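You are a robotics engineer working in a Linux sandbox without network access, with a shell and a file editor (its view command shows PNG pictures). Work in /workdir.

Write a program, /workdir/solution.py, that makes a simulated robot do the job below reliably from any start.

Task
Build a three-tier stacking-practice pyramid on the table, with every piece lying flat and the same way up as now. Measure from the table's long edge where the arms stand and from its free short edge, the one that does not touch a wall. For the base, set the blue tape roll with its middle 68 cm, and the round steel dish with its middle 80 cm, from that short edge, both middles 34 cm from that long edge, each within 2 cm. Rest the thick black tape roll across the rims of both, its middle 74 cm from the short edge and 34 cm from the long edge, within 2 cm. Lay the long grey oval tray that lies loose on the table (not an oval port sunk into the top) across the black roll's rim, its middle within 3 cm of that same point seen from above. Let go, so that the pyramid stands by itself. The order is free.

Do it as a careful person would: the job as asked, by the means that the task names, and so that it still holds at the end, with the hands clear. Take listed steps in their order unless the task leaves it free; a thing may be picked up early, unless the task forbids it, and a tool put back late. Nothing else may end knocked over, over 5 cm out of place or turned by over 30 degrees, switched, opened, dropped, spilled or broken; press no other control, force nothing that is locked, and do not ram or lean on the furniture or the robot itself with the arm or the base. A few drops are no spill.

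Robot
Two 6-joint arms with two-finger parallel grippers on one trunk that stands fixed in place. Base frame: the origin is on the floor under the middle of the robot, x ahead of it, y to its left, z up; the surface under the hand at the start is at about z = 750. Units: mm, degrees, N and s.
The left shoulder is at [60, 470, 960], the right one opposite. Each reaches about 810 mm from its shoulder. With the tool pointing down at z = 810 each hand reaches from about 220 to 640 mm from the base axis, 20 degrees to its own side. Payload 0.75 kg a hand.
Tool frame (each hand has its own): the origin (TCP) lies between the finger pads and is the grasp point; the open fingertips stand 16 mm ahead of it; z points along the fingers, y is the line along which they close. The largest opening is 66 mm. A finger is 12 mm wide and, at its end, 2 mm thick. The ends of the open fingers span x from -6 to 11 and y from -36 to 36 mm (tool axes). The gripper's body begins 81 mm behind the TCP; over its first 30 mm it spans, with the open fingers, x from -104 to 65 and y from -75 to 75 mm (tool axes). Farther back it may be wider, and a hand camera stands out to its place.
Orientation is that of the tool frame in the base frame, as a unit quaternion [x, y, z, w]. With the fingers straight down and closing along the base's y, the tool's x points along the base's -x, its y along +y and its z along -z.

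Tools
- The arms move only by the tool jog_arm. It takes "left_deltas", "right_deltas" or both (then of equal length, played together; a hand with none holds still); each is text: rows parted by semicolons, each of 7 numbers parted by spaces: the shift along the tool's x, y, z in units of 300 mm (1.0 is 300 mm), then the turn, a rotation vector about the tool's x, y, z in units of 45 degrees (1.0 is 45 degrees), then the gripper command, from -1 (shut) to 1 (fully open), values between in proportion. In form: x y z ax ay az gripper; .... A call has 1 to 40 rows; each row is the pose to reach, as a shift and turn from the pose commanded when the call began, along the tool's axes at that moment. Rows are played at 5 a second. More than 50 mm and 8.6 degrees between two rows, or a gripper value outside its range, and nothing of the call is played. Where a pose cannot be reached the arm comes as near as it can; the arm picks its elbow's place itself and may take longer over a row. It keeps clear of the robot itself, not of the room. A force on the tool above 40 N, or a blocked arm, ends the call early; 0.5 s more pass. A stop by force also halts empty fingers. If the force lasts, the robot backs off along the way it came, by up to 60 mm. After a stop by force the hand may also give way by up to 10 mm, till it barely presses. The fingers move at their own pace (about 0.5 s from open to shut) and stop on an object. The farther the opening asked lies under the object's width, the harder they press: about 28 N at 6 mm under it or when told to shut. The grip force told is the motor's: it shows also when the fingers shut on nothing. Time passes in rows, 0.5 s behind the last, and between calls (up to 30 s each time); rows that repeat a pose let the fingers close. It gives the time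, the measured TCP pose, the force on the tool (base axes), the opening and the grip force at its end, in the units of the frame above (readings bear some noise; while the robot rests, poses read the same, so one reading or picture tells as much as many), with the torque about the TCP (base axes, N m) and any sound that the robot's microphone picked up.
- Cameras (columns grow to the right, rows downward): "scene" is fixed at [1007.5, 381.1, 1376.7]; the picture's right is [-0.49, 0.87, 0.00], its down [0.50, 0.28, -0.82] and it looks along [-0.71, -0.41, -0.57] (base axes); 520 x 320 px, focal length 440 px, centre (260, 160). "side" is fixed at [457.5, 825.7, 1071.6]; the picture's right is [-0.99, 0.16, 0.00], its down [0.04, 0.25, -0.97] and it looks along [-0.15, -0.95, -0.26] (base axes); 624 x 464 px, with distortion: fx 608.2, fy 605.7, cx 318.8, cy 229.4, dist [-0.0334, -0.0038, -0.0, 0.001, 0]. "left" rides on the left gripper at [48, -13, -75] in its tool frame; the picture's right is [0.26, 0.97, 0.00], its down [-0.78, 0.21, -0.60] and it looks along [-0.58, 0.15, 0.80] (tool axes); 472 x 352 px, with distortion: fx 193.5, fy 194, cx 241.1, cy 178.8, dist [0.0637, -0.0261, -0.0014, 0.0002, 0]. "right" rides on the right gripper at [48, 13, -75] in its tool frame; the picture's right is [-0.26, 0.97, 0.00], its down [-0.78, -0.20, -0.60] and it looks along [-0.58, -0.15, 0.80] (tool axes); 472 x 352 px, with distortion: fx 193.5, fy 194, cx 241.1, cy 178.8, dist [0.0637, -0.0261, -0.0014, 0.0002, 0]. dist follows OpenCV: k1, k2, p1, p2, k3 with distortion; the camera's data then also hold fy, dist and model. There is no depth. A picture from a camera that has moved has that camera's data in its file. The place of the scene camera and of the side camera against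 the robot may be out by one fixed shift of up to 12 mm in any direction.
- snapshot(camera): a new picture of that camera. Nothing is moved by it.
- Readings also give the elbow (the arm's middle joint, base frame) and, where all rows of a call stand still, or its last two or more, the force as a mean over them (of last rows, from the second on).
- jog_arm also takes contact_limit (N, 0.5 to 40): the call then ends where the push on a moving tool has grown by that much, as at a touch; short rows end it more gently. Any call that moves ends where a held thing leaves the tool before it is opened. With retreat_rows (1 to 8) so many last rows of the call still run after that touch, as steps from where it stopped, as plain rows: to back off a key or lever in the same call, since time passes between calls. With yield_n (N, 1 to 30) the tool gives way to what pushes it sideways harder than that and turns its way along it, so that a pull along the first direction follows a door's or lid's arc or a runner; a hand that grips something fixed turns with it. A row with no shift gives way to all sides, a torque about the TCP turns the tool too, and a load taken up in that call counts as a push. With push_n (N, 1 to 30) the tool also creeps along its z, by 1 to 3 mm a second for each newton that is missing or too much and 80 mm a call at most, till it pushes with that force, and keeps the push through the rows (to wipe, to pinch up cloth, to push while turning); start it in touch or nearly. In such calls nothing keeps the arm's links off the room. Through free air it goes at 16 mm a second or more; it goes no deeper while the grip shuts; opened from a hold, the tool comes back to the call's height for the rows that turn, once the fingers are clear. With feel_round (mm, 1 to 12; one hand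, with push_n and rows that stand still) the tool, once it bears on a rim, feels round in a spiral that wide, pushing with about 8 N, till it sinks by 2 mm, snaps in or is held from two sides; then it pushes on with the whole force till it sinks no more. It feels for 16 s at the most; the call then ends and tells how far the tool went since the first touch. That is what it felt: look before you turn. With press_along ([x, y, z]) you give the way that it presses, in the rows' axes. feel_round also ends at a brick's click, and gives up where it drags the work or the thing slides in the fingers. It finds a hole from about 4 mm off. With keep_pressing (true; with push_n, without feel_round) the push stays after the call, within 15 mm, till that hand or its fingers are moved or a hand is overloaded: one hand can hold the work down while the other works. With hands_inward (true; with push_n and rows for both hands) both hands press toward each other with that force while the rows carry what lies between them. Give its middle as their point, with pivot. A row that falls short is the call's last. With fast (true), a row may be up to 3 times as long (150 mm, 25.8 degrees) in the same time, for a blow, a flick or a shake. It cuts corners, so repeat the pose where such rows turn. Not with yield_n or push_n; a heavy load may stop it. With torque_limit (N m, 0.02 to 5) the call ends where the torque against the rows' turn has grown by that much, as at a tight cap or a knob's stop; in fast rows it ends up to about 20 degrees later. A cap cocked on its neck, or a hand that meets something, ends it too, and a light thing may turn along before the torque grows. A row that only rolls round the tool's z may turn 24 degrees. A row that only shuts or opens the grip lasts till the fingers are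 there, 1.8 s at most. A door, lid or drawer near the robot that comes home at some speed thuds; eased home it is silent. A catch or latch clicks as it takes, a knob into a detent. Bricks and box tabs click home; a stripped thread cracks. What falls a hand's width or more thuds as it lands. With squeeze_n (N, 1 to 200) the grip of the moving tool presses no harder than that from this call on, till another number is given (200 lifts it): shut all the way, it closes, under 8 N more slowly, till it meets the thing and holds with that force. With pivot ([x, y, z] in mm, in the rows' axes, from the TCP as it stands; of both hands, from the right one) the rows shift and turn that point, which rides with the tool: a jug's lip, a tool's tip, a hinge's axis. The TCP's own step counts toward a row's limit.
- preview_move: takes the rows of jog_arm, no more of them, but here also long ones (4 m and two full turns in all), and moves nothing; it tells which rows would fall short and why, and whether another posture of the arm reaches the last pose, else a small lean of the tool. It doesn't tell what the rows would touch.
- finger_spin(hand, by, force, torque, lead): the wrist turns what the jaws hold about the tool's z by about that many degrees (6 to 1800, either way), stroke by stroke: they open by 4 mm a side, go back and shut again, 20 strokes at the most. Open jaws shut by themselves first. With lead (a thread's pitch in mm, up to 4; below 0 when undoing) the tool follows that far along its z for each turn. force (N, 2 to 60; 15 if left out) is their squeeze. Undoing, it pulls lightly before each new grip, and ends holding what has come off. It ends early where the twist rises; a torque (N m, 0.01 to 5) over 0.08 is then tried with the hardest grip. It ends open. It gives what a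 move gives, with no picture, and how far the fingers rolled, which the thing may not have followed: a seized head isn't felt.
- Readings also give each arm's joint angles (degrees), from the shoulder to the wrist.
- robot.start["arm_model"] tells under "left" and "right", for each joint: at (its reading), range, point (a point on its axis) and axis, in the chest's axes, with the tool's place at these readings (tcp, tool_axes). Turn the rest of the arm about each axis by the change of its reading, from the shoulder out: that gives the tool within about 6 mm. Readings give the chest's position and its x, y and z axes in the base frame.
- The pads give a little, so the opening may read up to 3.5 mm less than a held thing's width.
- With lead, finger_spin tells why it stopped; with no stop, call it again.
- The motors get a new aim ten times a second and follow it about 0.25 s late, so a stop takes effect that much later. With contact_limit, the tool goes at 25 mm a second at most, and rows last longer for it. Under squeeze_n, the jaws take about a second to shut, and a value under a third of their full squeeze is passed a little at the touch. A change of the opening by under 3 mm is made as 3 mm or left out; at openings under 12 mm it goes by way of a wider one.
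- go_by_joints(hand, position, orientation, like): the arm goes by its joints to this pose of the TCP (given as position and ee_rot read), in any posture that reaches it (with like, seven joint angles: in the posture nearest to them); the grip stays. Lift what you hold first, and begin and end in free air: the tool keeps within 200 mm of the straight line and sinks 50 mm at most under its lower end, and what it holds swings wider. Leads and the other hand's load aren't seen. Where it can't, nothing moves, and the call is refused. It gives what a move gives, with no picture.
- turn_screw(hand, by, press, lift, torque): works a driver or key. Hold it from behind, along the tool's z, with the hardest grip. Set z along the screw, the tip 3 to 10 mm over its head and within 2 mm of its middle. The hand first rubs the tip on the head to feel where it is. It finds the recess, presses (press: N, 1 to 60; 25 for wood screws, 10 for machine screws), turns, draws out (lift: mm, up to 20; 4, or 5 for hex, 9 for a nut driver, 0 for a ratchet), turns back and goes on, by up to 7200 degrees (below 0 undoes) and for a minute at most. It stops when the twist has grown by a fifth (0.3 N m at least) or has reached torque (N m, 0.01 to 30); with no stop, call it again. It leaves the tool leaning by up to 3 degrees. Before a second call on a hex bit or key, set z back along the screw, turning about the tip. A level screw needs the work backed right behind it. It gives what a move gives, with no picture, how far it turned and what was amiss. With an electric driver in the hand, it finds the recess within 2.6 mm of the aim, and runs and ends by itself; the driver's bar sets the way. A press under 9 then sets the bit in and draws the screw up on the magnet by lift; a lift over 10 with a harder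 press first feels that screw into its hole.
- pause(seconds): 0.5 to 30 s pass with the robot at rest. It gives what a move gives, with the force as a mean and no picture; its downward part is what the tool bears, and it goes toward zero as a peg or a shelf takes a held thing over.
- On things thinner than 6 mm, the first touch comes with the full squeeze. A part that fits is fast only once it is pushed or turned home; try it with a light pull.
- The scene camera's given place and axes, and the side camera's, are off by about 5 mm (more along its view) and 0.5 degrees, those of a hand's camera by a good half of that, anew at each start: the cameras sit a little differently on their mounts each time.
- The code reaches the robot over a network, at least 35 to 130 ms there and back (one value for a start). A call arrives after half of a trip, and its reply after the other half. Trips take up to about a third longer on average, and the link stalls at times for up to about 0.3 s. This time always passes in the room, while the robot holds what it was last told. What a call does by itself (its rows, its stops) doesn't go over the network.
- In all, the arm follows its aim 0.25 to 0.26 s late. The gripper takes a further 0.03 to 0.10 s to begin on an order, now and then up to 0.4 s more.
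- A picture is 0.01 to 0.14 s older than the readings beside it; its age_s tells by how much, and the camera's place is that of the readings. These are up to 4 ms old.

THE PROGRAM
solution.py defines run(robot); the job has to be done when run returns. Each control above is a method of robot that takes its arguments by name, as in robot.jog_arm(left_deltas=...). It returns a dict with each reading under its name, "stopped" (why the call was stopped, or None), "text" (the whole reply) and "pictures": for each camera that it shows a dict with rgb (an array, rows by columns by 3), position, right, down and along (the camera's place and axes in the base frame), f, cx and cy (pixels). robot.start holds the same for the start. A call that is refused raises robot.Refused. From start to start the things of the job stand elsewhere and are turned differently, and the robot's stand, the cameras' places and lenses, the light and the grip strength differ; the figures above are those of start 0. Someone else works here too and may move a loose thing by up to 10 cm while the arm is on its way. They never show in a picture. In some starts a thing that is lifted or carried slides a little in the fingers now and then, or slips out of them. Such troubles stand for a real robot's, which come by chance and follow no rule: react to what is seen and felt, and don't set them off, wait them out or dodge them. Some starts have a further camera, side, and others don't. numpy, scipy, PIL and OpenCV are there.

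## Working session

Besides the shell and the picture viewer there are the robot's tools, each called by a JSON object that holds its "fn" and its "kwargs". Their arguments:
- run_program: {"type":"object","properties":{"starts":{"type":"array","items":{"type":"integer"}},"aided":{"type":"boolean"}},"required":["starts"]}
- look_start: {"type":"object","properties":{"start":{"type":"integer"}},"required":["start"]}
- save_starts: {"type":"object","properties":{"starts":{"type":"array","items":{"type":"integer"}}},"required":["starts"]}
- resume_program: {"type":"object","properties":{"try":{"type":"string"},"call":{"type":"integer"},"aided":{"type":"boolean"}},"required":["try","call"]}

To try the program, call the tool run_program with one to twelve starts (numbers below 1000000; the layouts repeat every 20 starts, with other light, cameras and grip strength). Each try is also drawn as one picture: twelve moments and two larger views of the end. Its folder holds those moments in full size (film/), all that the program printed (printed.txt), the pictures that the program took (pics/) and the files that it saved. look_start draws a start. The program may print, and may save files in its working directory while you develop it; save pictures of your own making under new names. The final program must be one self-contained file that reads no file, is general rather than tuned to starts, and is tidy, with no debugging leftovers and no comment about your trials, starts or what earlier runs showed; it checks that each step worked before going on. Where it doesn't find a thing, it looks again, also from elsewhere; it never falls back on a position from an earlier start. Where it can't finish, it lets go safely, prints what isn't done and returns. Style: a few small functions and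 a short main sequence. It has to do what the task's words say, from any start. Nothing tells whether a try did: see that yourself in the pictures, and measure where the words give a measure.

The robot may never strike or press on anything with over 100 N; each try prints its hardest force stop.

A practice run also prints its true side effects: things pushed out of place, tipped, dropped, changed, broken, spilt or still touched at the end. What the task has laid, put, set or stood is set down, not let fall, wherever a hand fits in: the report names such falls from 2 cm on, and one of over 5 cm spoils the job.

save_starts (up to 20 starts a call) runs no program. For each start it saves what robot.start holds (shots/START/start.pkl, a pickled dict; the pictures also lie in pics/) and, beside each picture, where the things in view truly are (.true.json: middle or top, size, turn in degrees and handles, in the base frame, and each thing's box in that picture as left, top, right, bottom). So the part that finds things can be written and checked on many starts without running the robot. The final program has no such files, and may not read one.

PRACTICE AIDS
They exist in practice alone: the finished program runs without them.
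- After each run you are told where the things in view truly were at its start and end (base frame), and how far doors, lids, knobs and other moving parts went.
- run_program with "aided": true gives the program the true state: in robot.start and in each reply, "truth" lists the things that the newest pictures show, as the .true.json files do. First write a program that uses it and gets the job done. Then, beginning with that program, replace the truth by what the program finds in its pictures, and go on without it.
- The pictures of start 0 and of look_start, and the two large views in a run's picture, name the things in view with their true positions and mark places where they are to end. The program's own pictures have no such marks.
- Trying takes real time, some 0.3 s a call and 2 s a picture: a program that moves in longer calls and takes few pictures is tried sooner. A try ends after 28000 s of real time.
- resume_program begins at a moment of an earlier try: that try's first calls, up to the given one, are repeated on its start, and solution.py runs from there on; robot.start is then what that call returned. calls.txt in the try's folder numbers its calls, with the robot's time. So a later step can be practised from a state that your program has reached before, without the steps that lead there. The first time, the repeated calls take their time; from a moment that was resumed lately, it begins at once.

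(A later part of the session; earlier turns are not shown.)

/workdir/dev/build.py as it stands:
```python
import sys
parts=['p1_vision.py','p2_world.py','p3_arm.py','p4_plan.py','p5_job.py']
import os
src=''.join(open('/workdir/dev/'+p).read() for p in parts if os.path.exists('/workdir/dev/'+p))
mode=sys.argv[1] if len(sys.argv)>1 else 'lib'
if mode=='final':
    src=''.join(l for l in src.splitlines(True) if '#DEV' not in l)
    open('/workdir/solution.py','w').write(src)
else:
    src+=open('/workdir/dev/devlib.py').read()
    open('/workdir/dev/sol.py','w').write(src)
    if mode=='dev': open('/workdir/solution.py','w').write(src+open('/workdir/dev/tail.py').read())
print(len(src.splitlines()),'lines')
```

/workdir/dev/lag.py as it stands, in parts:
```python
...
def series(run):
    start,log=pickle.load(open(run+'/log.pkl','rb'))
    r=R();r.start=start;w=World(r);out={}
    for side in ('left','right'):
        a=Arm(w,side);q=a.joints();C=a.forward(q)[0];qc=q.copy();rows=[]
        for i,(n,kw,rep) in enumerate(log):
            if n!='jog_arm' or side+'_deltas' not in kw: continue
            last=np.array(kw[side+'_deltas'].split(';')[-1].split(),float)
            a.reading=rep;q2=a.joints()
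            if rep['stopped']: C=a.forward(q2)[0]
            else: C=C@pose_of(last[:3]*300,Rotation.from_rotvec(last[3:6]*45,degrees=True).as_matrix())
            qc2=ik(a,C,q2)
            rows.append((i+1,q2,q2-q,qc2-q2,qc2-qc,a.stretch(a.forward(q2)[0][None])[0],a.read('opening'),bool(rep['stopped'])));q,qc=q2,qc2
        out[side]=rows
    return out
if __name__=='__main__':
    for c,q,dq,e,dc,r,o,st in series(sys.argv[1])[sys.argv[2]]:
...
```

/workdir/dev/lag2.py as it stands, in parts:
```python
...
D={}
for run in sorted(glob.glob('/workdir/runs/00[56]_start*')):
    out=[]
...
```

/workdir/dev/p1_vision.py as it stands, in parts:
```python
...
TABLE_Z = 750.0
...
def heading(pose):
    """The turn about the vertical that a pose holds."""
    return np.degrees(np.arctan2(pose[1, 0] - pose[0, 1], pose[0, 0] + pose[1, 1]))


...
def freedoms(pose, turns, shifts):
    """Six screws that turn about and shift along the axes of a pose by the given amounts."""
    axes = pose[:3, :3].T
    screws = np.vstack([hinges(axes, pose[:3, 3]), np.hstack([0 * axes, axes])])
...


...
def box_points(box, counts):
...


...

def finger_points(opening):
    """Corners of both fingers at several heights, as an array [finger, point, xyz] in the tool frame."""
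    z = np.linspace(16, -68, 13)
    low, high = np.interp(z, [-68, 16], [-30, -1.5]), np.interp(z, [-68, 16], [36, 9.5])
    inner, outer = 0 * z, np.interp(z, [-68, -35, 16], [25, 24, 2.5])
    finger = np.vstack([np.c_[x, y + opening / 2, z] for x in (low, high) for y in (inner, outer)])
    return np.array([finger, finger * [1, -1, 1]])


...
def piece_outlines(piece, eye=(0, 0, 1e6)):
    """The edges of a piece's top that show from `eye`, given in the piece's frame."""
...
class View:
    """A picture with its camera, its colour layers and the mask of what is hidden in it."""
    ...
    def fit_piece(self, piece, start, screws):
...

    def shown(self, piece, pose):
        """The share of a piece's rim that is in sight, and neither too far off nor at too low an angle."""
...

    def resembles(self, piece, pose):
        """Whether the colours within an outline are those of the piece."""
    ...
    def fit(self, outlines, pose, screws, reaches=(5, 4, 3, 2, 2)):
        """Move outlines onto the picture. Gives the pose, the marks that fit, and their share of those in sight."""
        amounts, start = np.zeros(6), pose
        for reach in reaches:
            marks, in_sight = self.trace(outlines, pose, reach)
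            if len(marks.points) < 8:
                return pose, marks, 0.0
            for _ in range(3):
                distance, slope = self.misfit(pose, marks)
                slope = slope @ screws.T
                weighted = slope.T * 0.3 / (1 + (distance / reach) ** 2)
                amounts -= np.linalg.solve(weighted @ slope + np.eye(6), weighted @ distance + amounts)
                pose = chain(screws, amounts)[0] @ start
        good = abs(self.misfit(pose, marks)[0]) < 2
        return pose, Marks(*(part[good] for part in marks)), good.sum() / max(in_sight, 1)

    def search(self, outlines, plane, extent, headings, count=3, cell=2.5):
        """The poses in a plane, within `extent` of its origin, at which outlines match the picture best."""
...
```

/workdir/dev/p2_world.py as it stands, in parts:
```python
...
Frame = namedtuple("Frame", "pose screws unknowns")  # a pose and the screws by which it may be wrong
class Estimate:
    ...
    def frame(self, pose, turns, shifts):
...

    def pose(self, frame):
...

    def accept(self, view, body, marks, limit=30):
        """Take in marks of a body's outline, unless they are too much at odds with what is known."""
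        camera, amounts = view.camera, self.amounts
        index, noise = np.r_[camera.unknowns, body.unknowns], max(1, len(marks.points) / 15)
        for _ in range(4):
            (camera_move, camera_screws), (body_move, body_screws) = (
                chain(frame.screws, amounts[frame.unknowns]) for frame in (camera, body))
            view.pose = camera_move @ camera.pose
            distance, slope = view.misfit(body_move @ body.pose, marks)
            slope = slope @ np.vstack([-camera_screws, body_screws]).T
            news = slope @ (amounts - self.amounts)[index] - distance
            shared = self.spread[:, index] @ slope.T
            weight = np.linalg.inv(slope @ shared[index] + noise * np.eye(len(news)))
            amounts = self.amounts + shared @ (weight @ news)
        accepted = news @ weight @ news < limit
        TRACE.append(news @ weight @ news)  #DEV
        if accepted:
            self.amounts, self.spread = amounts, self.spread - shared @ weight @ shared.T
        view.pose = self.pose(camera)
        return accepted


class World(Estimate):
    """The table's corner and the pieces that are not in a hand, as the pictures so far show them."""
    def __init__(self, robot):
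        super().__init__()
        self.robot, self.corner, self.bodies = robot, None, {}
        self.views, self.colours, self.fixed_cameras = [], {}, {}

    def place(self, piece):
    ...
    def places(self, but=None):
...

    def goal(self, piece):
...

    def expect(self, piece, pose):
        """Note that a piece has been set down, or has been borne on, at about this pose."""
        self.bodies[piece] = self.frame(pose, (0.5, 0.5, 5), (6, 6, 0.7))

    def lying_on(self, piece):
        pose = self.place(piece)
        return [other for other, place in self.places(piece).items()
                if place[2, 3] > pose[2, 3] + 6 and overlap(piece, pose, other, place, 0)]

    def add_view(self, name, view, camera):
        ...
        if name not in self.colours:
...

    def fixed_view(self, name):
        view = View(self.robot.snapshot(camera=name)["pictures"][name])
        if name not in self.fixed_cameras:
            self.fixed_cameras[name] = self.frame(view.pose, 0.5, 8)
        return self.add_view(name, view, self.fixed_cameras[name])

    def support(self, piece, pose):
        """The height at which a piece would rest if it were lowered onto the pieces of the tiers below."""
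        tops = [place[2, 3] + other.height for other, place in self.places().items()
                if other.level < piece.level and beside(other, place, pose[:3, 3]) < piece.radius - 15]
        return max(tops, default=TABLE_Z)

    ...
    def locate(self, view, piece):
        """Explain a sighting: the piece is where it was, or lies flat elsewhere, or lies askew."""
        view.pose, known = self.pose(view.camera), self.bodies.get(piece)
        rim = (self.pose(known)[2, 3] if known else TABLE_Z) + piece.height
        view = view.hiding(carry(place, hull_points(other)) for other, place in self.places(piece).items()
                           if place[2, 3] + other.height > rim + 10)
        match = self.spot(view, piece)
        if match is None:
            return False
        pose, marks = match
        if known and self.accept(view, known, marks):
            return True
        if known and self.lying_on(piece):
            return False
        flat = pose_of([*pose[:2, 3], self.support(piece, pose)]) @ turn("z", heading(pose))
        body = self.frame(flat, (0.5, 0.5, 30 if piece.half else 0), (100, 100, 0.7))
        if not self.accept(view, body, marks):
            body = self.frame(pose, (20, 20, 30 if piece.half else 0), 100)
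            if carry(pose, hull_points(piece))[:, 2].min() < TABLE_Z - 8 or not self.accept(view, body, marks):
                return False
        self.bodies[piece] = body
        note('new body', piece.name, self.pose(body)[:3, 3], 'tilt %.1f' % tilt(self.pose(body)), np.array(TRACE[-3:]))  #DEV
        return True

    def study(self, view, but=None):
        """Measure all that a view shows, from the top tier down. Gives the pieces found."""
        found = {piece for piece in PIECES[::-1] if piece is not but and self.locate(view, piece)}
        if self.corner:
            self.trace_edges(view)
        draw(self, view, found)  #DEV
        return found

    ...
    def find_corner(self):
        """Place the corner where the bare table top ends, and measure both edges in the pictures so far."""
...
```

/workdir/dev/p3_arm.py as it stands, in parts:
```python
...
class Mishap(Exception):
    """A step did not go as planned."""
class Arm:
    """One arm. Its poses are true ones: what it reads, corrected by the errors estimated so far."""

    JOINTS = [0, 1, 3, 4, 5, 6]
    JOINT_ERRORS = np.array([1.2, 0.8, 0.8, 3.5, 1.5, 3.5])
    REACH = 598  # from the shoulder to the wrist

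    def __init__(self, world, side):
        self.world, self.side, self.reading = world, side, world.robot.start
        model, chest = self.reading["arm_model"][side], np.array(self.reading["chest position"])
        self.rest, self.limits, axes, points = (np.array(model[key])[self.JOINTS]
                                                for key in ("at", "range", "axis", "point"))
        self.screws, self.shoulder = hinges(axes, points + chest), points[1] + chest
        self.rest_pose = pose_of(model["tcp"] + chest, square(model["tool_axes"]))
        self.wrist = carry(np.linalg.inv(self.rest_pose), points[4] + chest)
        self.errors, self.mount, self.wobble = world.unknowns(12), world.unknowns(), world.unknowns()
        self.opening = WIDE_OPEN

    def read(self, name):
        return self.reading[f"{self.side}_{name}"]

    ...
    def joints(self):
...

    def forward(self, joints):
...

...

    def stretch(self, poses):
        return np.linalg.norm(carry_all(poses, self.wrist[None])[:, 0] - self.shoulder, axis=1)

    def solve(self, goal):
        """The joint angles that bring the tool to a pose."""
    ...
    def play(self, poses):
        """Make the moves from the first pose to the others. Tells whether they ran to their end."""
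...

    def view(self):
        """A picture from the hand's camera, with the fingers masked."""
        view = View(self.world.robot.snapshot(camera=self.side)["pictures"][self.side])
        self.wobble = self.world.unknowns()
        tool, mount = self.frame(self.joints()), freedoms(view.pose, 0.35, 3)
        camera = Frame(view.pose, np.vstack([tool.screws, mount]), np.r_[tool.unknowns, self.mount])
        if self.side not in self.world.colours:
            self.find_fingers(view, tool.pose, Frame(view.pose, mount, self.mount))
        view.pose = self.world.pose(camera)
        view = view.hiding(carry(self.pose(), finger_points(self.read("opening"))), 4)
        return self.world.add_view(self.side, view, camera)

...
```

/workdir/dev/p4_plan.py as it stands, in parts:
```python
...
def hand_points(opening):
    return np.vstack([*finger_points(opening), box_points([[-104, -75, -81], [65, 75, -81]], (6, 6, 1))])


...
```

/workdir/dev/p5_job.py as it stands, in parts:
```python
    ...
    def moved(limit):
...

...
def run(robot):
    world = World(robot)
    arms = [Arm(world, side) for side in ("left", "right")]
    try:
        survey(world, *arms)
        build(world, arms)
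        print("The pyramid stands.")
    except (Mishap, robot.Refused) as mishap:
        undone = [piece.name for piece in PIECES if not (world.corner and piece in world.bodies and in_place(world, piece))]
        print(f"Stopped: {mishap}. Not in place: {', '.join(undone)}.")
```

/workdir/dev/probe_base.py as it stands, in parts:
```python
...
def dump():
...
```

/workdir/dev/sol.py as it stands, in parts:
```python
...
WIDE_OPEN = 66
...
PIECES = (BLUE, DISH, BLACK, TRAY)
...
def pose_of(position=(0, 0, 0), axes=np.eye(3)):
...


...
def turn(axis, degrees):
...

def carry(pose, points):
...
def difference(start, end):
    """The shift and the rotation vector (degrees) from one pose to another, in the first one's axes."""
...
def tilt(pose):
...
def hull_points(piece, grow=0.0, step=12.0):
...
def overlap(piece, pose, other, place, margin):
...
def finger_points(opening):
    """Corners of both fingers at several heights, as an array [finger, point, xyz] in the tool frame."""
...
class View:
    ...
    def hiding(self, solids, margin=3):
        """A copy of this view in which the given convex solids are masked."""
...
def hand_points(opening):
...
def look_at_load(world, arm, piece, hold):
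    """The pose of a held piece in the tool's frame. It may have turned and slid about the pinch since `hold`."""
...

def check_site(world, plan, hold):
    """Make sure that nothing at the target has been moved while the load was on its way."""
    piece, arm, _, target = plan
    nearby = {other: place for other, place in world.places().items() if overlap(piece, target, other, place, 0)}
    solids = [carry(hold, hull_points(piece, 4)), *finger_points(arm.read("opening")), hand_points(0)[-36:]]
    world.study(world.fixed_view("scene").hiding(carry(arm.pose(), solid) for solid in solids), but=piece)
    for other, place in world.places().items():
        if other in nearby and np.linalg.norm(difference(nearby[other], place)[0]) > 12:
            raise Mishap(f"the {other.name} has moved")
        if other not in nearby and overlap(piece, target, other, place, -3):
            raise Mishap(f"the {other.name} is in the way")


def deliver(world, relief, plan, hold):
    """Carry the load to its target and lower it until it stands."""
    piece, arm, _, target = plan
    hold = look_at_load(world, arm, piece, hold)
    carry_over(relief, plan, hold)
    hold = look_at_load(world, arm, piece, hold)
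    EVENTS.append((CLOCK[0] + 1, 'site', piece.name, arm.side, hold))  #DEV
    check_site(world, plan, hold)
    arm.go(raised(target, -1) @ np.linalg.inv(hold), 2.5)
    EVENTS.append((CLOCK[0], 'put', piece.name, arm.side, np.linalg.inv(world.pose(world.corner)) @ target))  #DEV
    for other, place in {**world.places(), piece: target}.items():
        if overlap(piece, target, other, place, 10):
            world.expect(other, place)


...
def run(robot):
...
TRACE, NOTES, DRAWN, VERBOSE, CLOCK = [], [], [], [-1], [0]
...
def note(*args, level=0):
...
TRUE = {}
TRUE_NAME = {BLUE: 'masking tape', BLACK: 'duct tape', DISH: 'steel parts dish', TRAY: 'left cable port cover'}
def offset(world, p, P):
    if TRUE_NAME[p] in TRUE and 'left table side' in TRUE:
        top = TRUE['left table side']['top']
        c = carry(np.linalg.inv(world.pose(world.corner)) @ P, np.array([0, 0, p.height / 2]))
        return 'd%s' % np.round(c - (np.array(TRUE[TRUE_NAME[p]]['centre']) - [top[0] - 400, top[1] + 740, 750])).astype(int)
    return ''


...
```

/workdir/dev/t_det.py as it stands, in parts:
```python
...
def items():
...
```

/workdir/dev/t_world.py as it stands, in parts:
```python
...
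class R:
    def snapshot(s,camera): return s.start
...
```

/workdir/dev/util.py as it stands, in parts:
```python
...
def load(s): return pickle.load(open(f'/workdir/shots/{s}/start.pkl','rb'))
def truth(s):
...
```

```bash
cd /workdir/dev && python - <<'E'
s=open('p3_arm.py').read()
s=s.replace('''    REACH = 598''','''    SLACK = np.array([0.05, 1.0, 0.35, 0.05, 0.2, 0.05])  # by this much friction makes each joint trail its command
    REACH = 598''')
s=s.replace('''        self.opening = WIDE_OPEN

''','''        self.opening, self.lead = WIDE_OPEN, np.zeros(6)

''')
a=s.index('    def go(');b=s.index('    def view(')
s=s[:a]+'''    def step(self, aim):
        """Move the joints to these angles, with the command leading each in its direction of travel."""
        now, way = self.joints(), np.sign(aim - self.joints())
        lead = way * np.maximum(way * self.lead, self.SLACK)
        route = [*self.route(now + self.lead, now + lead)[:-1], *self.route(now + lead, aim + lead), aim + lead]
        poses = [self.forward(joints)[0] for joints in route]
        if not all(self.play(poses[i:i + 26]) for i in range(0, len(poses) - 1, 25)):
            self.lead = np.zeros(6)
            raise Mishap(f"the {self.side} arm was {self.reading['stopped']}")
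        self.lead = np.where(abs(aim - now) > 6, way * self.SLACK, aim + lead - self.joints())

    def go(self, goal, within=10.0):
        """Move to a pose, and correct as long as that helps. Gives the distance that is left."""
        error = np.inf
        for _ in range(4):
            self.step(self.solve(goal))
            shift, spin = np.linalg.norm(difference(self.pose(), goal), axis=1)
            note('  go', self.side, goal[:3, 3], 'err', self.pose()[:3, 3] - goal[:3, 3], '%.1f' % spin, 'F', self.read("wrist_force"), 'r%.0f' % self.stretch(goal[None])[0], 'lead', self.lead, level=1)  #DEV
            before, error = error, max(shift, 2 * spin)
            if error < within or error > 0.7 * before or self.read("wrist_force")[2] > 18:
                break
        return shift

'''+s[b:]
open('p3_arm.py','w').write(s)
E
cat > passive.py <<'E'
"""Perception-only replay of logged runs, scored against the truth."""
import sys,pickle,glob,numpy as np,cv2
import sol
from sol import *
BY={p.name:p for p in PIECES}
class R: pass
def true_pose(world,p):
    T=sol.TRUE
    if TRUE_NAME[p] not in T or 'left table side' not in T or not world.corner: return None
    top=T['left table side']['top'];t=T[TRUE_NAME[p]]
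    c=np.array(t['centre'])-[top[0]-400,top[1]+740,750+p.height/2]
    return world.pose(world.corner)@pose_of(c)@turn('z',t.get('turn',t.get('turned',0)) or 0)
def replay(run,on_view=None,on_load=None):
    start,log=pickle.load(open(run+'/log.pkl','rb'));loads,events=pickle.load(open(run+'/loads.pkl','rb'))
    sol.TRUE.clear();sol.DRAWN.clear();sol.NOTES.clear()
    def rem(r):
        for t in r.get('truth') or (): sol.TRUE[t['name']]=t
    rem(start);robot=R();robot.start=start;world=World(robot);arms={s:Arm(world,s) for s in ('left','right')}
    ev={}
    for e in events: ev.setdefault(e[0],[]).append(e)
    n=0;hold=None;moved=None
    for i,(name,kw,rep) in enumerate(log,1):
        sol.CLOCK[0]=i;rem(rep);here={e[1]:e for e in ev.get(i,())}
        if name=='jog_arm':
            a=arms['left' if 'left_deltas' in kw else 'right'];a.reading=rep
            a.opening=33*(1+float(kw[a.side+'_deltas'].split()[-1]))
        else:
            robot.snapshot=lambda camera:rep;cam=kw['camera'];n+=1;but=None
            if 'load' in here:
                but=BY[here['load'][2]];a=arms[cam];hold0=hold
                found=set();st=world.study
                def spy(*a_,**k): 
                    f=st(*a_,**k);found.update(f);return f
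                world.study=spy;hold=look_at_load(world,a,but,hold);del world.study;kind='load'
                if on_load: on_load(world,a,but,hold0,hold)
            elif 'site' in here:
                but=BY[here['site'][2]];a=arms[here['site'][3]];kind='site'
                found=look_at_site(world,a,but,hold)
            elif cam=='scene': found=world.study(world.fixed_view(cam));kind='scene'
            else: found=world.study(arms[cam].view());kind='survey' if n<=13 else 'hand'
            if n==13: world.find_corner()
            if on_view: on_view(world,i,kind,found,but)
        if 'take' in here:
            p=BY[here['take'][2]];a=arms[here['take'][3]]
            hold=np.linalg.inv(a.pose())@world.place(p) if p in world.bodies else here['take'][4];world.bodies.pop(p,None)
        if 'put' in here:
            world.put(BY[here['put'][2]],world.pose(world.corner)@here['put'][4])
    return world
def error(world,p):
    t=true_pose(world,p)
    if t is None or p not in world.bodies: return None
    P=world.place(p);m=np.array([0,0,p.height/2])
    return carry(P,m)-carry(t,m)
if __name__=='__main__':
    from multiprocessing import Pool
    def one(run):
        out=[];stats=[];last={}
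        def on_view(world,i,kind,found,but):
            for p in PIECES:
                e=error(world,p)
                if e is None or p is but: continue
                stats.append((kind,p.name,p in found,bool(world.lying_on(p))))
                if p in found and (np.linalg.norm(e)>11 or tilt(world.place(p))>5): out.append('   [%d] %s %s err %s tilt %.0f'%(i,kind,p.name,np.round(e),tilt(world.place(p))))
        def on_load(world,a,p,h0,h):
            stats.append(('dz',p.name,float((carry(a.pose()@h,np.array([0,0,p.height/2]))-carry(true_pose(world,p),np.array([0,0,p.height/2])))[2]),h is h0))
        w=replay(run,on_view,on_load)
        nb=[l for l in sol.NOTES if 'new body' in l][4:]
        head='%s end %s'%(run[-11:],' '.join(str(np.round(error(w,p)).astype(int)) if p in w.bodies else '-' for p in PIECES))
        return [head]+out+(['      '+l for l in nb] if '-v' in sys.argv else ['   new bodies %d'%len(nb)]),stats
    runs=[r for a in sys.argv[1:] if a[0]!='-' for r in sorted(glob.glob('/workdir/runs/'+a))]
    S=[]
    with Pool(2) as pool:
        for lines,st in pool.imap(one,runs): print('\n'.join(lines));S+=st
    for kind in ('hand','scene','site','load'):
        print(kind,' '.join('%s %d/%d cov %d/%d |'%(p.name[:5],*[f([s[2] for s in S if s[:2]==(kind,p.name) and s[3]==c]) for c in (False,True) for f in (sum,len)]) for p in PIECES))
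    for p in PIECES:
        d=[s[2] for s in S if s[:2]==('dz',p.name)];print('dz',p.name,np.percentile(d,[0,10,50,90,100]),'kept',sum(s[3] for s in S if s[:2]==('dz',p.name)),'of',len(d))
E
python - <<'E'
s=open('/workdir/dev/p5_job.py').read()
s=s.replace('''def check_site(world, plan, hold):''','''def look_at_site(world, arm, piece, hold):
    solids = [carry(hold, hull_points(piece, 4)), *finger_points(arm.read("opening")), hand_points(0)[-36:]]
    return world.study(world.fixed_view("scene").hiding(carry(arm.pose(), solid) for solid in solids), but=piece)


def check_site(world, plan, hold):''')
s=s.replace('''    solids = [carry(hold, hull_points(piece, 4)), *finger_points(arm.read("opening")), hand_points(0)[-36:]]
    world.study(world.fixed_view("scene").hiding(carry(arm.pose(), solid) for solid in solids), but=piece)
    for other''','''    look_at_site(world, arm, piece, hold)
    for other''')
s=s.replace('''    for other, place in {**world.places(), piece: target}.items():
        if overlap(piece, target, other, place, 10):
            world.expect(other, place)
''','''    world.put(piece, target)
''')
open('/workdir/dev/p5_job.py','w').write(s)
s=open('/workdir/dev/p2_world.py').read()
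a=s.index('    def expect(');b=s.index('    def lying_on(')
s=s[:a]+'''    def put(self, piece, pose):
        """Note that a piece has been set down at about this pose. It may have nudged its neighbours."""
        for other, place in {**self.places(), piece: pose}.items():
            if overlap(piece, pose, other, place, 10):
                self.bodies[other] = self.frame(place, (0.5, 0.5, 5), (6, 6, 0.7))

'''+s[b:]
open('/workdir/dev/p2_world.py','w').write(s)
import pickle
s,log=pickle.load(open('/workdir/runs/006_start9/log.pkl','rb'));print(s['truth'][0])
E
python build.py lib; export OMP_NUM_THREADS=1 OPENBLAS_NUM_THREADS=1; time python passive.py '006_*'
```

```text
{'name': 'masking tape', 'centre': [267.0, 324.0, 762.0], 'size': [112.0, 112.0, 25.0], 'yaw': 177.0, 'tilt': 0, 'foot_top_z': [750.0, 775.0]}
1040 lines
006_start10 end [-4 -5  0] [-4 -4  0] [-46 -21 -38] [-4 -5  0]
   [71] site oval tray err [138.  41.  87.] tilt 6
   [149] site black tape roll err [-47. -22. -39.] tilt 4
   [193] site black tape roll err [-47. -21. -38.] tilt 4
   [202] scene black tape roll err [-46. -21. -38.] tilt 4
   new bodies 3
006_start11 end [-2 -4  1] [-2 -2  0] [-2 -2 -1] [-2 -3  1]
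   [32] hand blue tape roll err [ -6. -11.   1.] tilt 0
   new bodies 2
006_start12 end [-3 -3  1] [-1 -2 -1] [-3 -4  0] [-3 -4  0]
   [144] hand black tape roll err [-1. -6. -6.] tilt 14
   [146] hand black tape roll err [-1. -4. -3.] tilt 14
   [149] hand black tape roll err [-1. -3. -1.] tilt 14
   [151] hand black tape roll err [-1. -3. -1.] tilt 14
   [154] hand black tape roll err [-1. -3. -1.] tilt 14
   new bodies 6
006_start13 end [-2 -4  1] [-3 -3  0] [-3 -3 -1] [-3 -4  0]
   [124] load black tape roll err [-12. -16.  10.] tilt 14
   [126] load black tape roll err [-12. -16.  10.] tilt 14
   new bodies 5
006_start14 end [-1 -4  0] [-1 -3  0] [-1 -3 -1] [ 0 -2  0]
   new bodies 0
/006_start7 end [-2 -2  1] [-3 -1  0] [-4 -2 -1] [-3 -2  0]
   new bodies 1
/006_start8 end [1 0 1] [2 0 0] [ 3  1 -2] [235 141 -71]
   [44] site oval tray err [ 19. 118.   0.] tilt 0
   [181] hand oval tray err [ 5.  1. -2.] tilt 14
   [184] hand oval tray err [ 3. -2.  2.] tilt 15
   [192] hand oval tray err [235. 141. -71.] tilt 1
   new bodies 7
/006_start9 end [-3 -7  1] [-2 -7  0] [-4 -8 -2] [-2 -7  0]
   new bodies 0
hand blue  94/151 cov 40/87 | steel 91/156 cov 12/82 | black 77/204 cov 12/33 | oval  99/238 cov 0/0 |
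scene blue  39/39 cov 17/22 | steel 39/39 cov 17/22 | black 41/48 cov 8/12 | oval  61/61 cov 0/0 |
site blue  19/26 cov 5/11 | steel 19/21 cov 9/11 | black 25/32 cov 2/3 | oval  28/31 cov 0/0 |
load blue  7/51 cov 3/24 | steel 0/41 cov 0/24 | black 5/66 cov 0/4 | oval  1/63 cov 0/0 |
dz blue tape roll [-2.8 -2.  -0.4  0.1  0.8] kept 0 of 16
dz steel dish [-5.  -2.8 -1.2  3.3 16.6] kept 1 of 26
dz black tape roll [-4.5 -2.6 -1.1  1.5  4.9] kept 0 of 21
dz oval tray [-5.5 -4.6 -2.2  1.3  5. ] kept 0 of 28
real	0m47.078s
user	1m18.617s
sys	0m0.773s
```

```bash
cd /workdir/dev && python - <<'E'
s=open('p1_vision.py').read()
s=s.replace("amounts, start = np.zeros(6), pose","amounts, start = np.zeros(len(screws)), pose")
s=s.replace("weighted @ slope + np.eye(6)","weighted @ slope + np.eye(len(screws))")
open('p1_vision.py','w').write(s)
s=open('p2_world.py').read()
s=s.replace('''    def accept(self''','''    def leeway(self, camera, body=Frame(None, np.zeros((0, 6)), np.zeros(0, int))):
        """Six screws that span what is not known of a body's pose as a camera sees it."""
        index = np.r_[camera.unknowns, body.unknowns]
        root = np.linalg.cholesky(self.spread[np.ix_(index, index)] + 1e-9 * np.eye(len(index)))
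        return np.linalg.qr(root.T @ np.vstack([-camera.screws, body.screws]), mode="r")

    def accept(self''')
open('p2_world.py','w').write(s)
E
python build.py lib
cat > feats.py <<'E'
from passive import *
from multiprocessing import Pool
def one(run):
    F=[]
    orig=World.locate
    def locate(self,view,piece):
        t=true_pose(self,piece)
        if t is not None and piece in self.bodies:
            view.pose=self.pose(view.camera);known=self.bodies[piece];P=self.pose(known)
            rim=t[2,3]+piece.height
            tp={o:true_pose(self,o) for o in PIECES if o is not piece and o in self.bodies}
            v=view.hiding(carry(self.place(o),hull_points(o)) for o in tp if self.place(o)[2,3]+o.height>rim+10)
            ok=np.linalg.norm(error(self,piece))<9 and tilt(P)<4
            res=v.focal[0]/np.linalg.norm(t[:3,3]-v.pose[:3,3])
            base=dict(run=run[-7:],call=sol.CLOCK[0],piece=piece.name,res=res,cov=bool(self.lying_on(piece)),ok=ok,tshown=v.shown(piece,t))
            if v.shown(piece,P)>0.2:
                for name,reaches in (('k5',(5,4,3,2,2)),('k3',(3,3,2,2))):
                    pose,marks,share=v.fit(piece_outlines(piece,carry(np.linalg.inv(P),v.pose[:3,3])),P,1.5*self.leeway(v.camera,known),reaches)
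                    a,s_=self.amounts,self.spread;sur=np.nan
                    if len(marks.points)>5: self.accept(v,known,marks,0);sur=sol.TRACE[-1]
                    F.append(dict(base,kind=name,share=share,shown=v.shown(piece,pose),n=len(marks.points),res_ok=bool(v.resembles(piece,pose)),err=np.linalg.norm(pose[:3,3]-t[:3,3]),sur=sur,tilt=tilt(pose)))
                headings=heading(P)+(np.arange(-90,90,6) if piece.half else np.zeros(1))
                for z in {TABLE_Z,TABLE_Z+piece.level}:
                    for st in v.search(piece_outlines(piece),pose_of([*P[:2,3],z]),130,headings):
                        for name,turns,dz in (('flat',0.5,1),('askew',4,12)):
                            pose,marks,share=v.fit_piece(piece,st,np.vstack([self.leeway(v.camera),freedoms(st,(turns,turns,5 if piece.half else 0),(8,8,dz))]))
                            F.append(dict(base,kind=name,share=share,shown=v.shown(piece,pose),n=len(marks.points),res_ok=bool(v.resembles(piece,pose)),err=np.linalg.norm(pose[:3,3]-t[:3,3]),z=z,tilt=tilt(pose),sup=abs(self.support(piece,pose)-z),pos=pose[:3,3]))
        return orig(self,view,piece)
    World.locate=locate
    replay(run);World.locate=orig
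    return F
if __name__=='__main__':
    with Pool(2) as pool: F=sum(pool.map(one,sorted(glob.glob('/workdir/runs/'+sys.argv[1]))),[])
    pickle.dump(F,open('feats.pkl','wb'));print(len(F))
E
export OMP_NUM_THREADS=1 OPENBLAS_NUM_THREADS=1; time python feats.py '006_*'
cat > fa.py <<'E'
import pickle,numpy as np
np.set_printoptions(precision=2,suppress=True,linewidth=200)
F=pickle.load(open('feats.pkl','rb'))
names=['blue tape roll','steel dish','black tape roll','oval tray']
for kind in ('k5','k3'):
  for p in names:
    for cov in (False,True):
        G=[f for f in F if f['kind']==kind and f['piece']==p and f['ok'] and f['cov']==cov and f['shown']>.25]
        if G: print(kind,p[:5],cov,len(G),'share',np.percentile([f['share'] for f in G],[2,10,25,50]),'resembles %.2f'%np.mean([f['res_ok'] for f in G]),'sur',np.nanpercentile([f['sur'] for f in G],[50,90,98,100]))
print('moved, known fit:')
for f in F:
    if f['kind']=='k3' and not f['ok']: print('  ',f['run'],f['call'],f['piece'][:5],'share %.2f shown %.2f n%d'%(f['share'],f['shown'],f['n']),f['res_ok'],'err %.0f sur %.0f'%(f['err'],f['sur']))
for kind in ('flat','askew'):
    print(kind,'false')
    G=sorted([f for f in F if f['kind']==kind and f['err']>14 and f['res_ok'] and f['shown']>.4 and f['share']>.6],key=lambda f:-f['share'])
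    for f in G[:25]: print('  ',f['run'],f['call'],f['piece'][:5],'share %.2f shown %.2f tshown %.2f n%d res %.2f'%(f['share'],f['shown'],f['tshown'],f['n'],f['res']),'cov' if f['cov'] else '','err %.0f z%d tilt %.0f sup %.0f'%(f['err'],f['z'],f['tilt'],f['sup']))
E
python fa.py
```

```text
1046 lines
9068
k5 blue  False 153 share [0.7  0.89 0.97 0.99] resembles 0.99 sur [ 4.29  8.03 12.57 19.17]
k5 blue  True 67 share [0.8  0.89 0.94 0.97] resembles 1.00 sur [ 3.6   6.87 11.76 19.9 ]
k5 steel False 145 share [0.84 0.94 1.   1.  ] resembles 0.98 sur [ 5.01  9.39 14.32 22.17]
k5 steel True 56 share [0.92 0.95 0.97 1.  ] resembles 0.70 sur [ 2.35  7.78 15.93 17.51]
k5 black False 153 share [0.24 0.66 0.84 0.9 ] resembles 0.94 sur [ 7.6  12.39 16.42 23.07]
k5 black True 24 share [0.48 0.56 0.66 0.74] resembles 1.00 sur [ 5.39 10.84 14.56 17.27]
k5 oval  False 185 share [0.86 0.97 0.99 1.  ] resembles 0.98 sur [ 3.39  7.44 14.73 23.96]
k3 blue  False 153 share [0.69 0.89 0.97 0.99] resembles 0.99 sur [ 4.37  8.12 13.6  19.5 ]
k3 blue  True 67 share [0.8  0.89 0.93 0.97] resembles 1.00 sur [ 3.72  7.43 11.79 17.88]
k3 steel False 145 share [0.85 0.94 1.   1.  ] resembles 0.98 sur [ 5.12  9.08 14.51 22.05]
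k3 steel True 56 share [0.85 0.94 0.97 1.  ] resembles 0.70 sur [ 2.57  7.25 13.06 13.41]
k3 black False 153 share [0.25 0.66 0.83 0.91] resembles 0.94 sur [ 7.69 12.22 15.81 21.02]
k3 black True 24 share [0.54 0.61 0.68 0.75] resembles 1.00 sur [ 5.98 11.12 14.78 16.42]
k3 oval  False 185 share [0.86 0.97 0.99 1.  ] resembles 0.98 sur [ 3.35  7.2  13.99 19.87]
moved, known fit:
   start10 81 oval  share 0.00 shown 0.42 n0 False err 169 sur nan
   start10 81 steel share 0.73 shown 1.00 n48 True err 3 sur 10
   start10 83 oval  share 0.62 shown 1.00 n53 True err 165 sur 36
   start10 153 black share 0.92 shown 1.00 n112 True err 47 sur 26
   start10 165 black share 0.93 shown 1.00 n114 True err 46 sur 28
   start10 167 black share 0.06 shown 0.81 n6 False err 66 sur 4
   start10 169 black share 0.13 shown 0.79 n12 False err 60 sur 26
   start10 172 black share 0.12 shown 0.79 n13 False err 65 sur 10
   start10 174 black share 0.00 shown 0.52 n6 False err 66 sur 28
   start10 176 black share 0.95 shown 1.00 n116 True err 46 sur 29
   start10 193 black share 0.67 shown 0.50 n39 True err 64 sur 10
   start10 200 oval  share 1.00 shown 0.86 n74 True err 6 sur 6
   start10 202 black share 1.00 shown 0.28 n17 True err 64 sur 5
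   start10 204 black share 0.00 shown 0.50 n4 False err 65 sur nan
   start10 206 black share 0.00 shown 0.43 n1 False err 64 sur nan
   start10 209 black share 0.00 shown 0.58 n6 False err 64 sur 74
   start10 211 black share 0.00 shown 0.50 n7 False err 64 sur 39
   start11 32 blue  share 0.08 shown 0.79 n14 False err 76 sur 13
   start11 36 blue  share 0.10 shown 1.00 n12 False err 26 sur 21
   start12 49 blue  share 0.06 shown 0.81 n6 False err 61 sur 5
   start12 140 steel share 0.25 shown 1.00 n16 True err 39 sur 22
   start12 146 black share 0.93 shown 0.68 n82 True err 4 sur 12
   start12 149 black share 0.91 shown 0.88 n93 True err 5 sur 11
   start12 151 black share 0.89 shown 0.60 n73 True err 4 sur 11
   start12 154 black share 0.93 shown 0.39 n94 True err 4 sur 9
   start13 125 black share 0.91 shown 0.40 n39 True err 12 sur 36
   start13 130 black share 0.25 shown 1.00 n30 False err 25 sur 19
   _start7 37 blue  share 0.00 shown 0.70 n4 False err 74 sur nan
   _start7 42 blue  share 0.00 shown 1.00 n7 False err 74 sur 59
   _start8 53 oval  share 0.25 shown 1.00 n18 False err 118 sur 9
   _start8 58 steel share 0.00 shown 0.62 n0 False err 77 sur nan
   _start8 90 steel share 1.00 shown 1.00 n66 True err 2 sur 9
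   _start8 184 oval  share 0.86 shown 0.76 n54 True err 8 sur 14
   _start8 188 oval  share 0.80 shown 1.00 n69 True err 6 sur 28
   _start9 79 steel share 0.59 shown 1.00 n39 True err 4 sur 25
   _start9 103 steel share 1.00 shown 1.00 n66 True err 9 sur 8
   _start9 105 blue  share 0.96 shown 1.00 n115 True err 9 sur 6
flat false
   _start7 96 black share 0.96 shown 0.64 tshown 0.65 n75 res 0.39  err 41 z775 tilt 1 sup 25
   start10 165 black share 0.96 shown 1.00 tshown 1.00 n117 res 0.55 cov err 39 z750 tilt 1 sup 25
   start10 125 oval  share 0.96 shown 0.60 tshown 0.75 n46 res 0.40  err 147 z823 tilt 1 sup 73
   start10 134 black share 0.95 shown 1.00 tshown 1.00 n116 res 0.55  err 39 z750 tilt 1 sup 25
   start10 153 black share 0.94 shown 1.00 tshown 1.00 n115 res 0.55 cov err 39 z750 tilt 1 sup 25
   _start9 96 black share 0.94 shown 0.74 tshown 0.74 n81 res 0.27  err 34 z775 tilt 0 sup 25
   start10 172 oval  share 0.94 shown 0.61 tshown 1.00 n48 res 0.52  err 24 z750 tilt 0 sup 0
   start10 176 black share 0.93 shown 1.00 tshown 1.00 n114 res 0.55 cov err 39 z750 tilt 1 sup 25
   _start8 141 black share 0.93 shown 1.00 tshown 1.00 n113 res 0.39  err 41 z750 tilt 0 sup 25
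   start12 112 black share 0.92 shown 0.47 tshown 0.46 n49 res 0.33  err 38 z775 tilt 0 sup 25
   start11 119 black share 0.92 shown 1.00 tshown 1.00 n112 res 0.36  err 32 z750 tilt 1 sup 25
   _start9 28 black share 0.92 shown 1.00 tshown 1.00 n112 res 0.27  err 29 z775 tilt 1 sup 25
   start12 144 oval  share 0.91 shown 0.43 tshown 0.51 n32 res 0.37  err 126 z823 tilt 0 sup 73
   start13 136 black share 0.91 shown 1.00 tshown 1.00 n111 res 0.40  err 32 z750 tilt 1 sup 25
   start11 146 black share 0.89 shown 1.00 tshown 1.00 n109 res 0.36  err 32 z750 tilt 1 sup 25
   _start9 105 black share 0.89 shown 1.00 tshown 1.00 n109 res 0.27  err 33 z775 tilt 1 sup 25
   start13 109 black share 0.89 shown 1.00 tshown 1.00 n108 res 0.40  err 32 z750 tilt 1 sup 25
   start14 107 black share 0.89 shown 1.00 tshown 1.00 n108 res 0.37  err 29 z750 tilt 1 sup 24
   _start9 52 black share 0.89 shown 1.00 tshown 1.00 n108 res 0.27  err 31 z775 tilt 1 sup 25
   _start9 129 black share 0.89 shown 1.00 tshown 1.00 n108 res 0.30  err 26 z750 tilt 1 sup 25
   _start8 81 oval  share 0.88 shown 0.50 tshown 0.34 n29 res 0.32  err 26 z750 tilt 0 sup 0
   _start7 176 oval  share 0.88 shown 0.48 tshown 0.48 n72 res 1.68  err 20 z750 tilt 0 sup 0
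   start13 130 black share 0.88 shown 1.00 tshown 1.00 n107 res 0.40  err 32 z750 tilt 1 sup 25
   _start9 144 black share 0.88 shown 1.00 tshown 1.00 n107 res 0.30  err 26 z750 tilt 0 sup 25
   start13 125 black share 0.87 shown 0.43 tshown 0.43 n41 res 0.40  err 33 z750 tilt 0 sup 25
askew false
   start10 110 blue  share 1.00 shown 0.49 tshown 0.47 n58 res 0.45  err 15 z750 tilt 1 sup 0
   start10 209 oval  share 1.00 shown 0.62 tshown 0.50 n52 res 0.47  err 104 z750 tilt 13 sup 25
   start11 28 oval  share 1.00 shown 1.00 tshown 1.00 n86 res 0.33  err 93 z823 tilt 10 sup 73
   start11 38 oval  share 1.00 shown 1.00 tshown 1.00 n86 res 0.33  err 93 z823 tilt 10 sup 73
   start11 55 oval  share 1.00 shown 1.00 tshown 1.00 n86 res 0.33  err 91 z823 tilt 10 sup 73
   start11 66 oval  share 1.00 shown 1.00 tshown 1.00 n86 res 0.33  err 94 z823 tilt 10 sup 73
   start11 92 oval  share 1.00 shown 1.00 tshown 1.00 n86 res 0.33  err 93 z823 tilt 10 sup 73
   start11 108 oval  share 1.00 shown 1.00 tshown 1.00 n86 res 0.33  err 92 z823 tilt 10 sup 73
   start11 119 oval  share 1.00 shown 1.00 tshown 1.00 n86 res 0.33  err 95 z823 tilt 11 sup 73
   start11 137 oval  share 1.00 shown 1.00 tshown 1.00 n86 res 0.33  err 93 z823 tilt 11 sup 73
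   start11 146 blue  share 1.00 shown 0.41 tshown 0.44 n24 res 0.34 cov err 28 z750 tilt 1 sup 0
   start12 56 oval  share 1.00 shown 1.00 tshown 1.00 n86 res 0.36  err 81 z823 tilt 11 sup 73
   start12 96 oval  share 1.00 shown 1.00 tshown 1.00 n86 res 0.36  err 81 z823 tilt 10 sup 73
   start12 161 oval  share 1.00 shown 1.00 tshown 1.00 n86 res 0.36  err 81 z823 tilt 10 sup 73
   start12 171 oval  share 1.00 shown 1.00 tshown 1.00 n86 res 0.36  err 81 z823 tilt 10 sup 73
   start12 186 oval  share 1.00 shown 1.00 tshown 1.00 n86 res 0.36  err 80 z823 tilt 10 sup 73
   start12 249 steel share 1.00 shown 0.62 tshown 0.60 n40 res 0.37 cov err 16 z750 tilt 1 sup 0
   start12 251 oval  share 1.00 shown 0.57 tshown 0.48 n47 res 0.57  err 67 z750 tilt 12 sup 73
   start14 107 oval  share 1.00 shown 1.00 tshown 1.00 n86 res 0.32  err 79 z823 tilt 12 sup 73
   start14 107 blue  share 1.00 shown 0.50 tshown 0.51 n51 res 0.36 cov err 22 z750 tilt 2 sup 0
   _start7 96 oval  share 1.00 shown 1.00 tshown 1.00 n86 res 0.48  err 45 z823 tilt 11 sup 73
   _start7 198 oval  share 1.00 shown 0.63 tshown 0.63 n51 res 0.47  err 19 z750 tilt 1 sup 0
   _start8 28 oval  share 1.00 shown 0.59 tshown 0.92 n86 res 0.32  err 20 z750 tilt 1 sup 0
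   _start8 28 oval  share 1.00 shown 1.00 tshown 0.92 n86 res 0.32  err 119 z823 tilt 11 sup 73
   _start8 28 oval  share 1.00 shown 0.92 tshown 0.92 n86 res 0.32  err 97 z823 tilt 9 sup 73
real	2m19.621s
user	3m58.195s
sys	0m1.027s
```

```bash
cd /workdir/dev && python - <<'E'
s=open('p2_world.py').read()
a=s.index('    def support(');b=s.index('    def study(')
s=s[:a]+'''    def could_rest(self, piece, pose, flat):
        """Whether a piece at this pose would neither float nor sink into what is under it."""
        lowest = carry(pose, hull_points(piece))[:, 2].min()
        support = max([TABLE_Z] + [place[2, 3] + other.height for other, place in self.places(piece).items()
                                   if place[2, 3] < pose[2, 3] + 15 and overlap(piece, pose, other, place, -5)])
        return (support if flat else TABLE_Z) - 8 < lowest < support + 8

    def seek(self, view, piece, least_share):
        """Search a view for a piece, flat or else askew: near its last place if it has one, else anywhere."""
        last, extent = (self.place(piece), 130) if piece in self.bodies else (pose_of([480, 0, TABLE_Z]), (330, 520))
        headings = heading(last) + (np.arange(-90, 90, 6) if piece.half else np.zeros(1))
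        starts = [start for z in {TABLE_Z, TABLE_Z + piece.level}
                  for start in view.search(piece_outlines(piece), pose_of([*last[:2, 3], z]), extent, headings)]
        for flat, turns, shifts in ((True, (0.5, 0.5, 5), (10, 10, 0.7)), (False, 6, 12)):
            matches = []
            for start in starts:
                screws = np.vstack([self.leeway(view.camera), freedoms(start, turns, shifts)])
                pose, marks, share = view.fit_piece(piece, start, screws)
                score, guess = share * view.shown(piece, pose), start if flat else pose
                if (share > least_share and score > 0.55 and view.resembles(piece, pose)
                        and self.could_rest(piece, guess, flat)):
                    matches.append((score, guess, marks))
            if matches:
                _, guess, marks = max(matches, key=lambda match: match[0])
                body = self.frame(guess, turns, shifts)
                if self.accept(view, body, marks):
                    self.bodies[piece] = body
                    note('new body', piece.name, self.pose(body)[:3, 3], 'tilt %.1f' % tilt(self.pose(body)), 'flat' if flat else 'ASKEW', 'score %.2f least %.2f sur %.0f' % (_, least_share, TRACE[-1]))  #DEV
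                    return True
        return False

    def locate(self, view, piece):
        """Measure a piece where it is expected; only a clearly better match elsewhere shows that it has moved."""
        view.pose, body, share = self.pose(view.camera), self.bodies.get(piece), 0
        rim = (self.pose(body)[2, 3] if body else TABLE_Z) + piece.height
        view = view.hiding(carry(place, hull_points(other)) for other, place in self.places(piece).items()
                           if place[2, 3] + other.height > rim + 10)
        if body:
            if view.shown(piece, self.pose(body)) < 0.25:
                return False
            _, marks, share = view.fit_piece(piece, self.pose(body), 1.5 * self.leeway(view.camera, body))
            if share < 0.55 or not self.accept(view, body, marks):
                share = 0
        return share < 0.8 and self.seek(view, piece, max(0.72, share + 0.2)) or share > 0

'''+s[b:]
s=s.replace('''        self.views, self.colours, self.fixed_cameras = [], {}, {}
''','''        self.views, self.colours, self.scene_camera = [], {}, None
        self.arms = [Arm(self, side) for side in ("left", "right")]
''')
a=s.index('    def fixed_view(');b=s.index('    def could_rest(')
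s=s[:a]+'''    def scene_view(self):
        """A picture from the fixed camera, with the arms masked."""
        view = View(self.robot.snapshot(camera="scene")["pictures"]["scene"])
        self.scene_camera = self.scene_camera or self.frame(view.pose, 0.5, 8)
        view = view.hiding(solid for arm in self.arms for solid in arm.solids())
        return self.add_view("scene", view, self.scene_camera)

'''+s[b:]
open('p2_world.py','w').write(s)

s=open('p3_arm.py').read()
s=s.replace('''    def stretch(self''','''    def solids(self):
        """Rough convex shapes round the fingers, the hand and the two long links."""
        tool, cube = self.pose(), box_points([[-40] * 3, [40] * 3], (2, 2, 2))
        shoulder, elbow, wrist = cube + self.shoulder, cube + self.read("elbow"), cube + carry(tool, self.wrist)
        links = [(shoulder, elbow), (elbow, wrist), (wrist, carry(tool, HAND_BASE))]
        return [*carry(tool, finger_points(self.read("opening"))), *map(np.vstack, links)]

    def stretch(self''')
open('p3_arm.py','w').write(s)
s=open('p1_vision.py').read()
s=s.replace('''def finger_points(opening):''','''HAND_BASE = box_points([[-104, -75, -81], [65, 75, -81]], (6, 6, 1))


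def finger_points(opening):''')
open('p1_vision.py','w').write(s)
s=open('p4_plan.py').read()
s=s.replace("box_points([[-104, -75, -81], [65, 75, -81]], (6, 6, 1))","HAND_BASE")
open('p4_plan.py','w').write(s)
s=open('p5_job.py').read()
s=s.replace('world.fixed_view("scene")','world.scene_view()')
s=s.replace('''    solids = [carry(hold, hull_points(piece, 4)), *finger_points(arm.read("opening")), hand_points(0)[-36:]]
    return world.study(world.scene_view().hiding(carry(arm.pose(), solid) for solid in solids), but=piece)
''','''    return world.study(world.scene_view().hiding([carry(arm.pose() @ hold, hull_points(piece, 4))]), but=piece)
''')
s=s.replace('''    arms = [Arm(world, side) for side in ("left", "right")]
    try:''','''    arms = world.arms
    try:''')
open('p5_job.py','w').write(s)
s=open('passive.py').read()
s=s.replace("arms={s:Arm(world,s) for s in ('left','right')}","arms={a.side:a for a in world.arms}").replace("world.fixed_view(cam)","world.scene_view()")
open('passive.py','w').write(s)
E
python build.py lib; export OMP_NUM_THREADS=1 OPENBLAS_NUM_THREADS=1; time python passive.py '006_*' -v
```

```text
1051 lines
006_start10 end [-3 -4  1] [-4 -4 -1] [-4 -4  0] [-3 -5  0]
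      [13] new body black tape roll [247.4 135.7 748.4] tilt 3.9 ASKEW score 0.56 least 0.72 sur 5
006_start11 end [-2 -5  1] [-2 -4  0] [-2 -4 -1] [-3 -4  0]
   [32] hand blue tape roll err [ -6. -12.   1.] tilt 0
      [3] new body black tape roll [359.1 -24.3 749.9] tilt 0.2 flat score 0.81 least 0.72 sur 8
      [11] new body black tape roll [356.6  -1.  750. ] tilt 0.1 flat score 0.75 least 0.72 sur 6
      [11] new body steel dish [ 382.7 -236.7  749.9] tilt 0.2 flat score 0.67 least 0.72 sur 3
      [32] new body blue tape roll [353.1 244.1 750.3] tilt 0.4 flat score 0.76 least 0.72 sur 9
      [36] new body blue tape roll [364.9 267.5 750.1] tilt 0.2 flat score 1.00 least 0.72 sur 3
006_start12 end [-4 -3  1] [-1 -1 -1] [-6 -4  1] [-3 -4  0]
   [142] scene black tape roll err [-13.  10. -13.] tilt 0
   [144] hand black tape roll err [-1. -5. -6.] tilt 14
   [146] hand black tape roll err [-1. -4. -4.] tilt 14
   [149] hand black tape roll err [-1. -2. -1.] tilt 15
   [151] hand black tape roll err [-1. -2. -1.] tilt 14
   [154] hand black tape roll err [-1. -2. -1.] tilt 14
      [43] new body blue tape roll [334.3 188.6 750.4] tilt 0.1 flat score 1.00 least 0.72 sur 5
      [54] new body blue tape roll [394.2 184.  750.1] tilt 0.0 flat score 0.81 least 0.72 sur 3
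      [94] new body steel dish [ 372.8 -200.6  750.3] tilt 0.1 flat score 1.00 least 0.72 sur 5
      [140] new body steel dish [526.1 -55.4 750.3] tilt 0.3 flat score 0.83 least 0.72 sur 4
      [142] new body black tape roll [393.5  23.5 750. ] tilt 0.4 flat score 0.75 least 0.72 sur 19
      [144] new body black tape roll [409.5  12.5 758.5] tilt 13.9 ASKEW score 0.89 least 0.72 sur 10
006_start13 end [-2 -4  0] [-3 -4  1] [-1 -4 -1] [-3 -4  0]
      [13] new body oval tray [ 261.7 -168.8  750. ] tilt 0.0 flat score 0.89 least 0.72 sur 3
      [13] new body black tape roll [264.7  24.1 750. ] tilt 0.1 flat score 0.66 least 0.72 sur 4
      [136] new body oval tray [ 297.8 -170.8  750. ] tilt 0.1 flat score 1.00 least 0.72 sur 5
006_start14 end [-1 -3  0] [-2 -3  0] [-2 -3  0] [-1 -2  0]
/006_start7 end [-1 -6  1] [-3 -6  0] [-3 -6 -1] [-3 -7  0]
   [85] hand steel dish err [-8. 10. -0.] tilt 0
   [88] hand steel dish err [-10.   8.   1.] tilt 1
   [95] load blue tape roll err [-24.   8.   0.] tilt 1
   [103] hand blue tape roll err [-21.   2.   0.] tilt 2
   [103] hand steel dish err [-13.  -3.   0.] tilt 1
      [3] new body oval tray [ 317.1 -206.6  750. ] tilt 0.0 flat score 0.77 least 0.72 sur 2
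      [9] new body oval tray [ 287.5 -212.6  749.9] tilt 0.1 flat score 0.67 least 0.72 sur 9
      [42] new body blue tape roll [537.5  61.7 749.9] tilt 0.1 flat score 0.78 least 0.72 sur 3
      [83] new body steel dish [ 515.9 -172.   750.2] tilt 0.1 flat score 0.89 least 0.72 sur 11
      [85] new body steel dish [ 512.3 -166.9  750.5] tilt 0.2 flat score 0.64 least 0.72 sur 14
      [95] new body blue tape roll [555.2 182.4 749.9] tilt 1.3 flat score 0.91 least 0.72 sur 20
      [105] new body blue tape roll [576.3 170.2 750. ] tilt 0.1 flat score 0.96 least 0.72 sur 6
      [107] new body steel dish [411.  -17.  750.3] tilt 0.4 flat score 1.00 least 0.72 sur 5
/006_start8 end [ 1 -2  1] [ 2 -3  0] [ 3 -2 -2] [ 2 -2  1]
      [58] new body steel dish [ 536.6 -246.8  750.2] tilt 0.3 flat score 0.83 least 0.72 sur 8
/006_start9 end [-2 -6  1] [-2 -6 -1] [-3 -7 -1] [-1 -6  0]
      [79] new body steel dish [527.7 -10.9 750.4] tilt 0.3 flat score 1.00 least 0.99 sur 4
hand blue  89/143 cov 44/95 | steel 93/148 cov 28/90 | black 78/209 cov 21/28 | oval  100/237 cov 0/0 |
scene blue  37/37 cov 19/24 | steel 36/37 cov 21/24 | black 46/51 cov 9/10 | oval  61/61 cov 0/0 |
site blue  15/23 cov 8/14 | steel 16/18 cov 13/14 | black 28/35 cov 0/0 | oval  25/31 cov 0/0 |
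load blue  5/47 cov 6/28 | steel 0/37 cov 1/28 | black 6/70 cov 0/0 | oval  1/63 cov 0/0 |
dz blue tape roll [-2.2 -1.9 -0.7 -0.3 -0.2] kept 0 of 16
dz steel dish [-4.5 -2.6 -1.   4.3 17.1] kept 1 of 26
dz black tape roll [-7.5 -3.7 -1.   1.5  2.3] kept 0 of 21
dz oval tray [-5.6 -4.1 -1.5  1.7  4.9] kept 0 of 28
real	0m39.269s
user	1m6.615s
sys	0m2.068s
```

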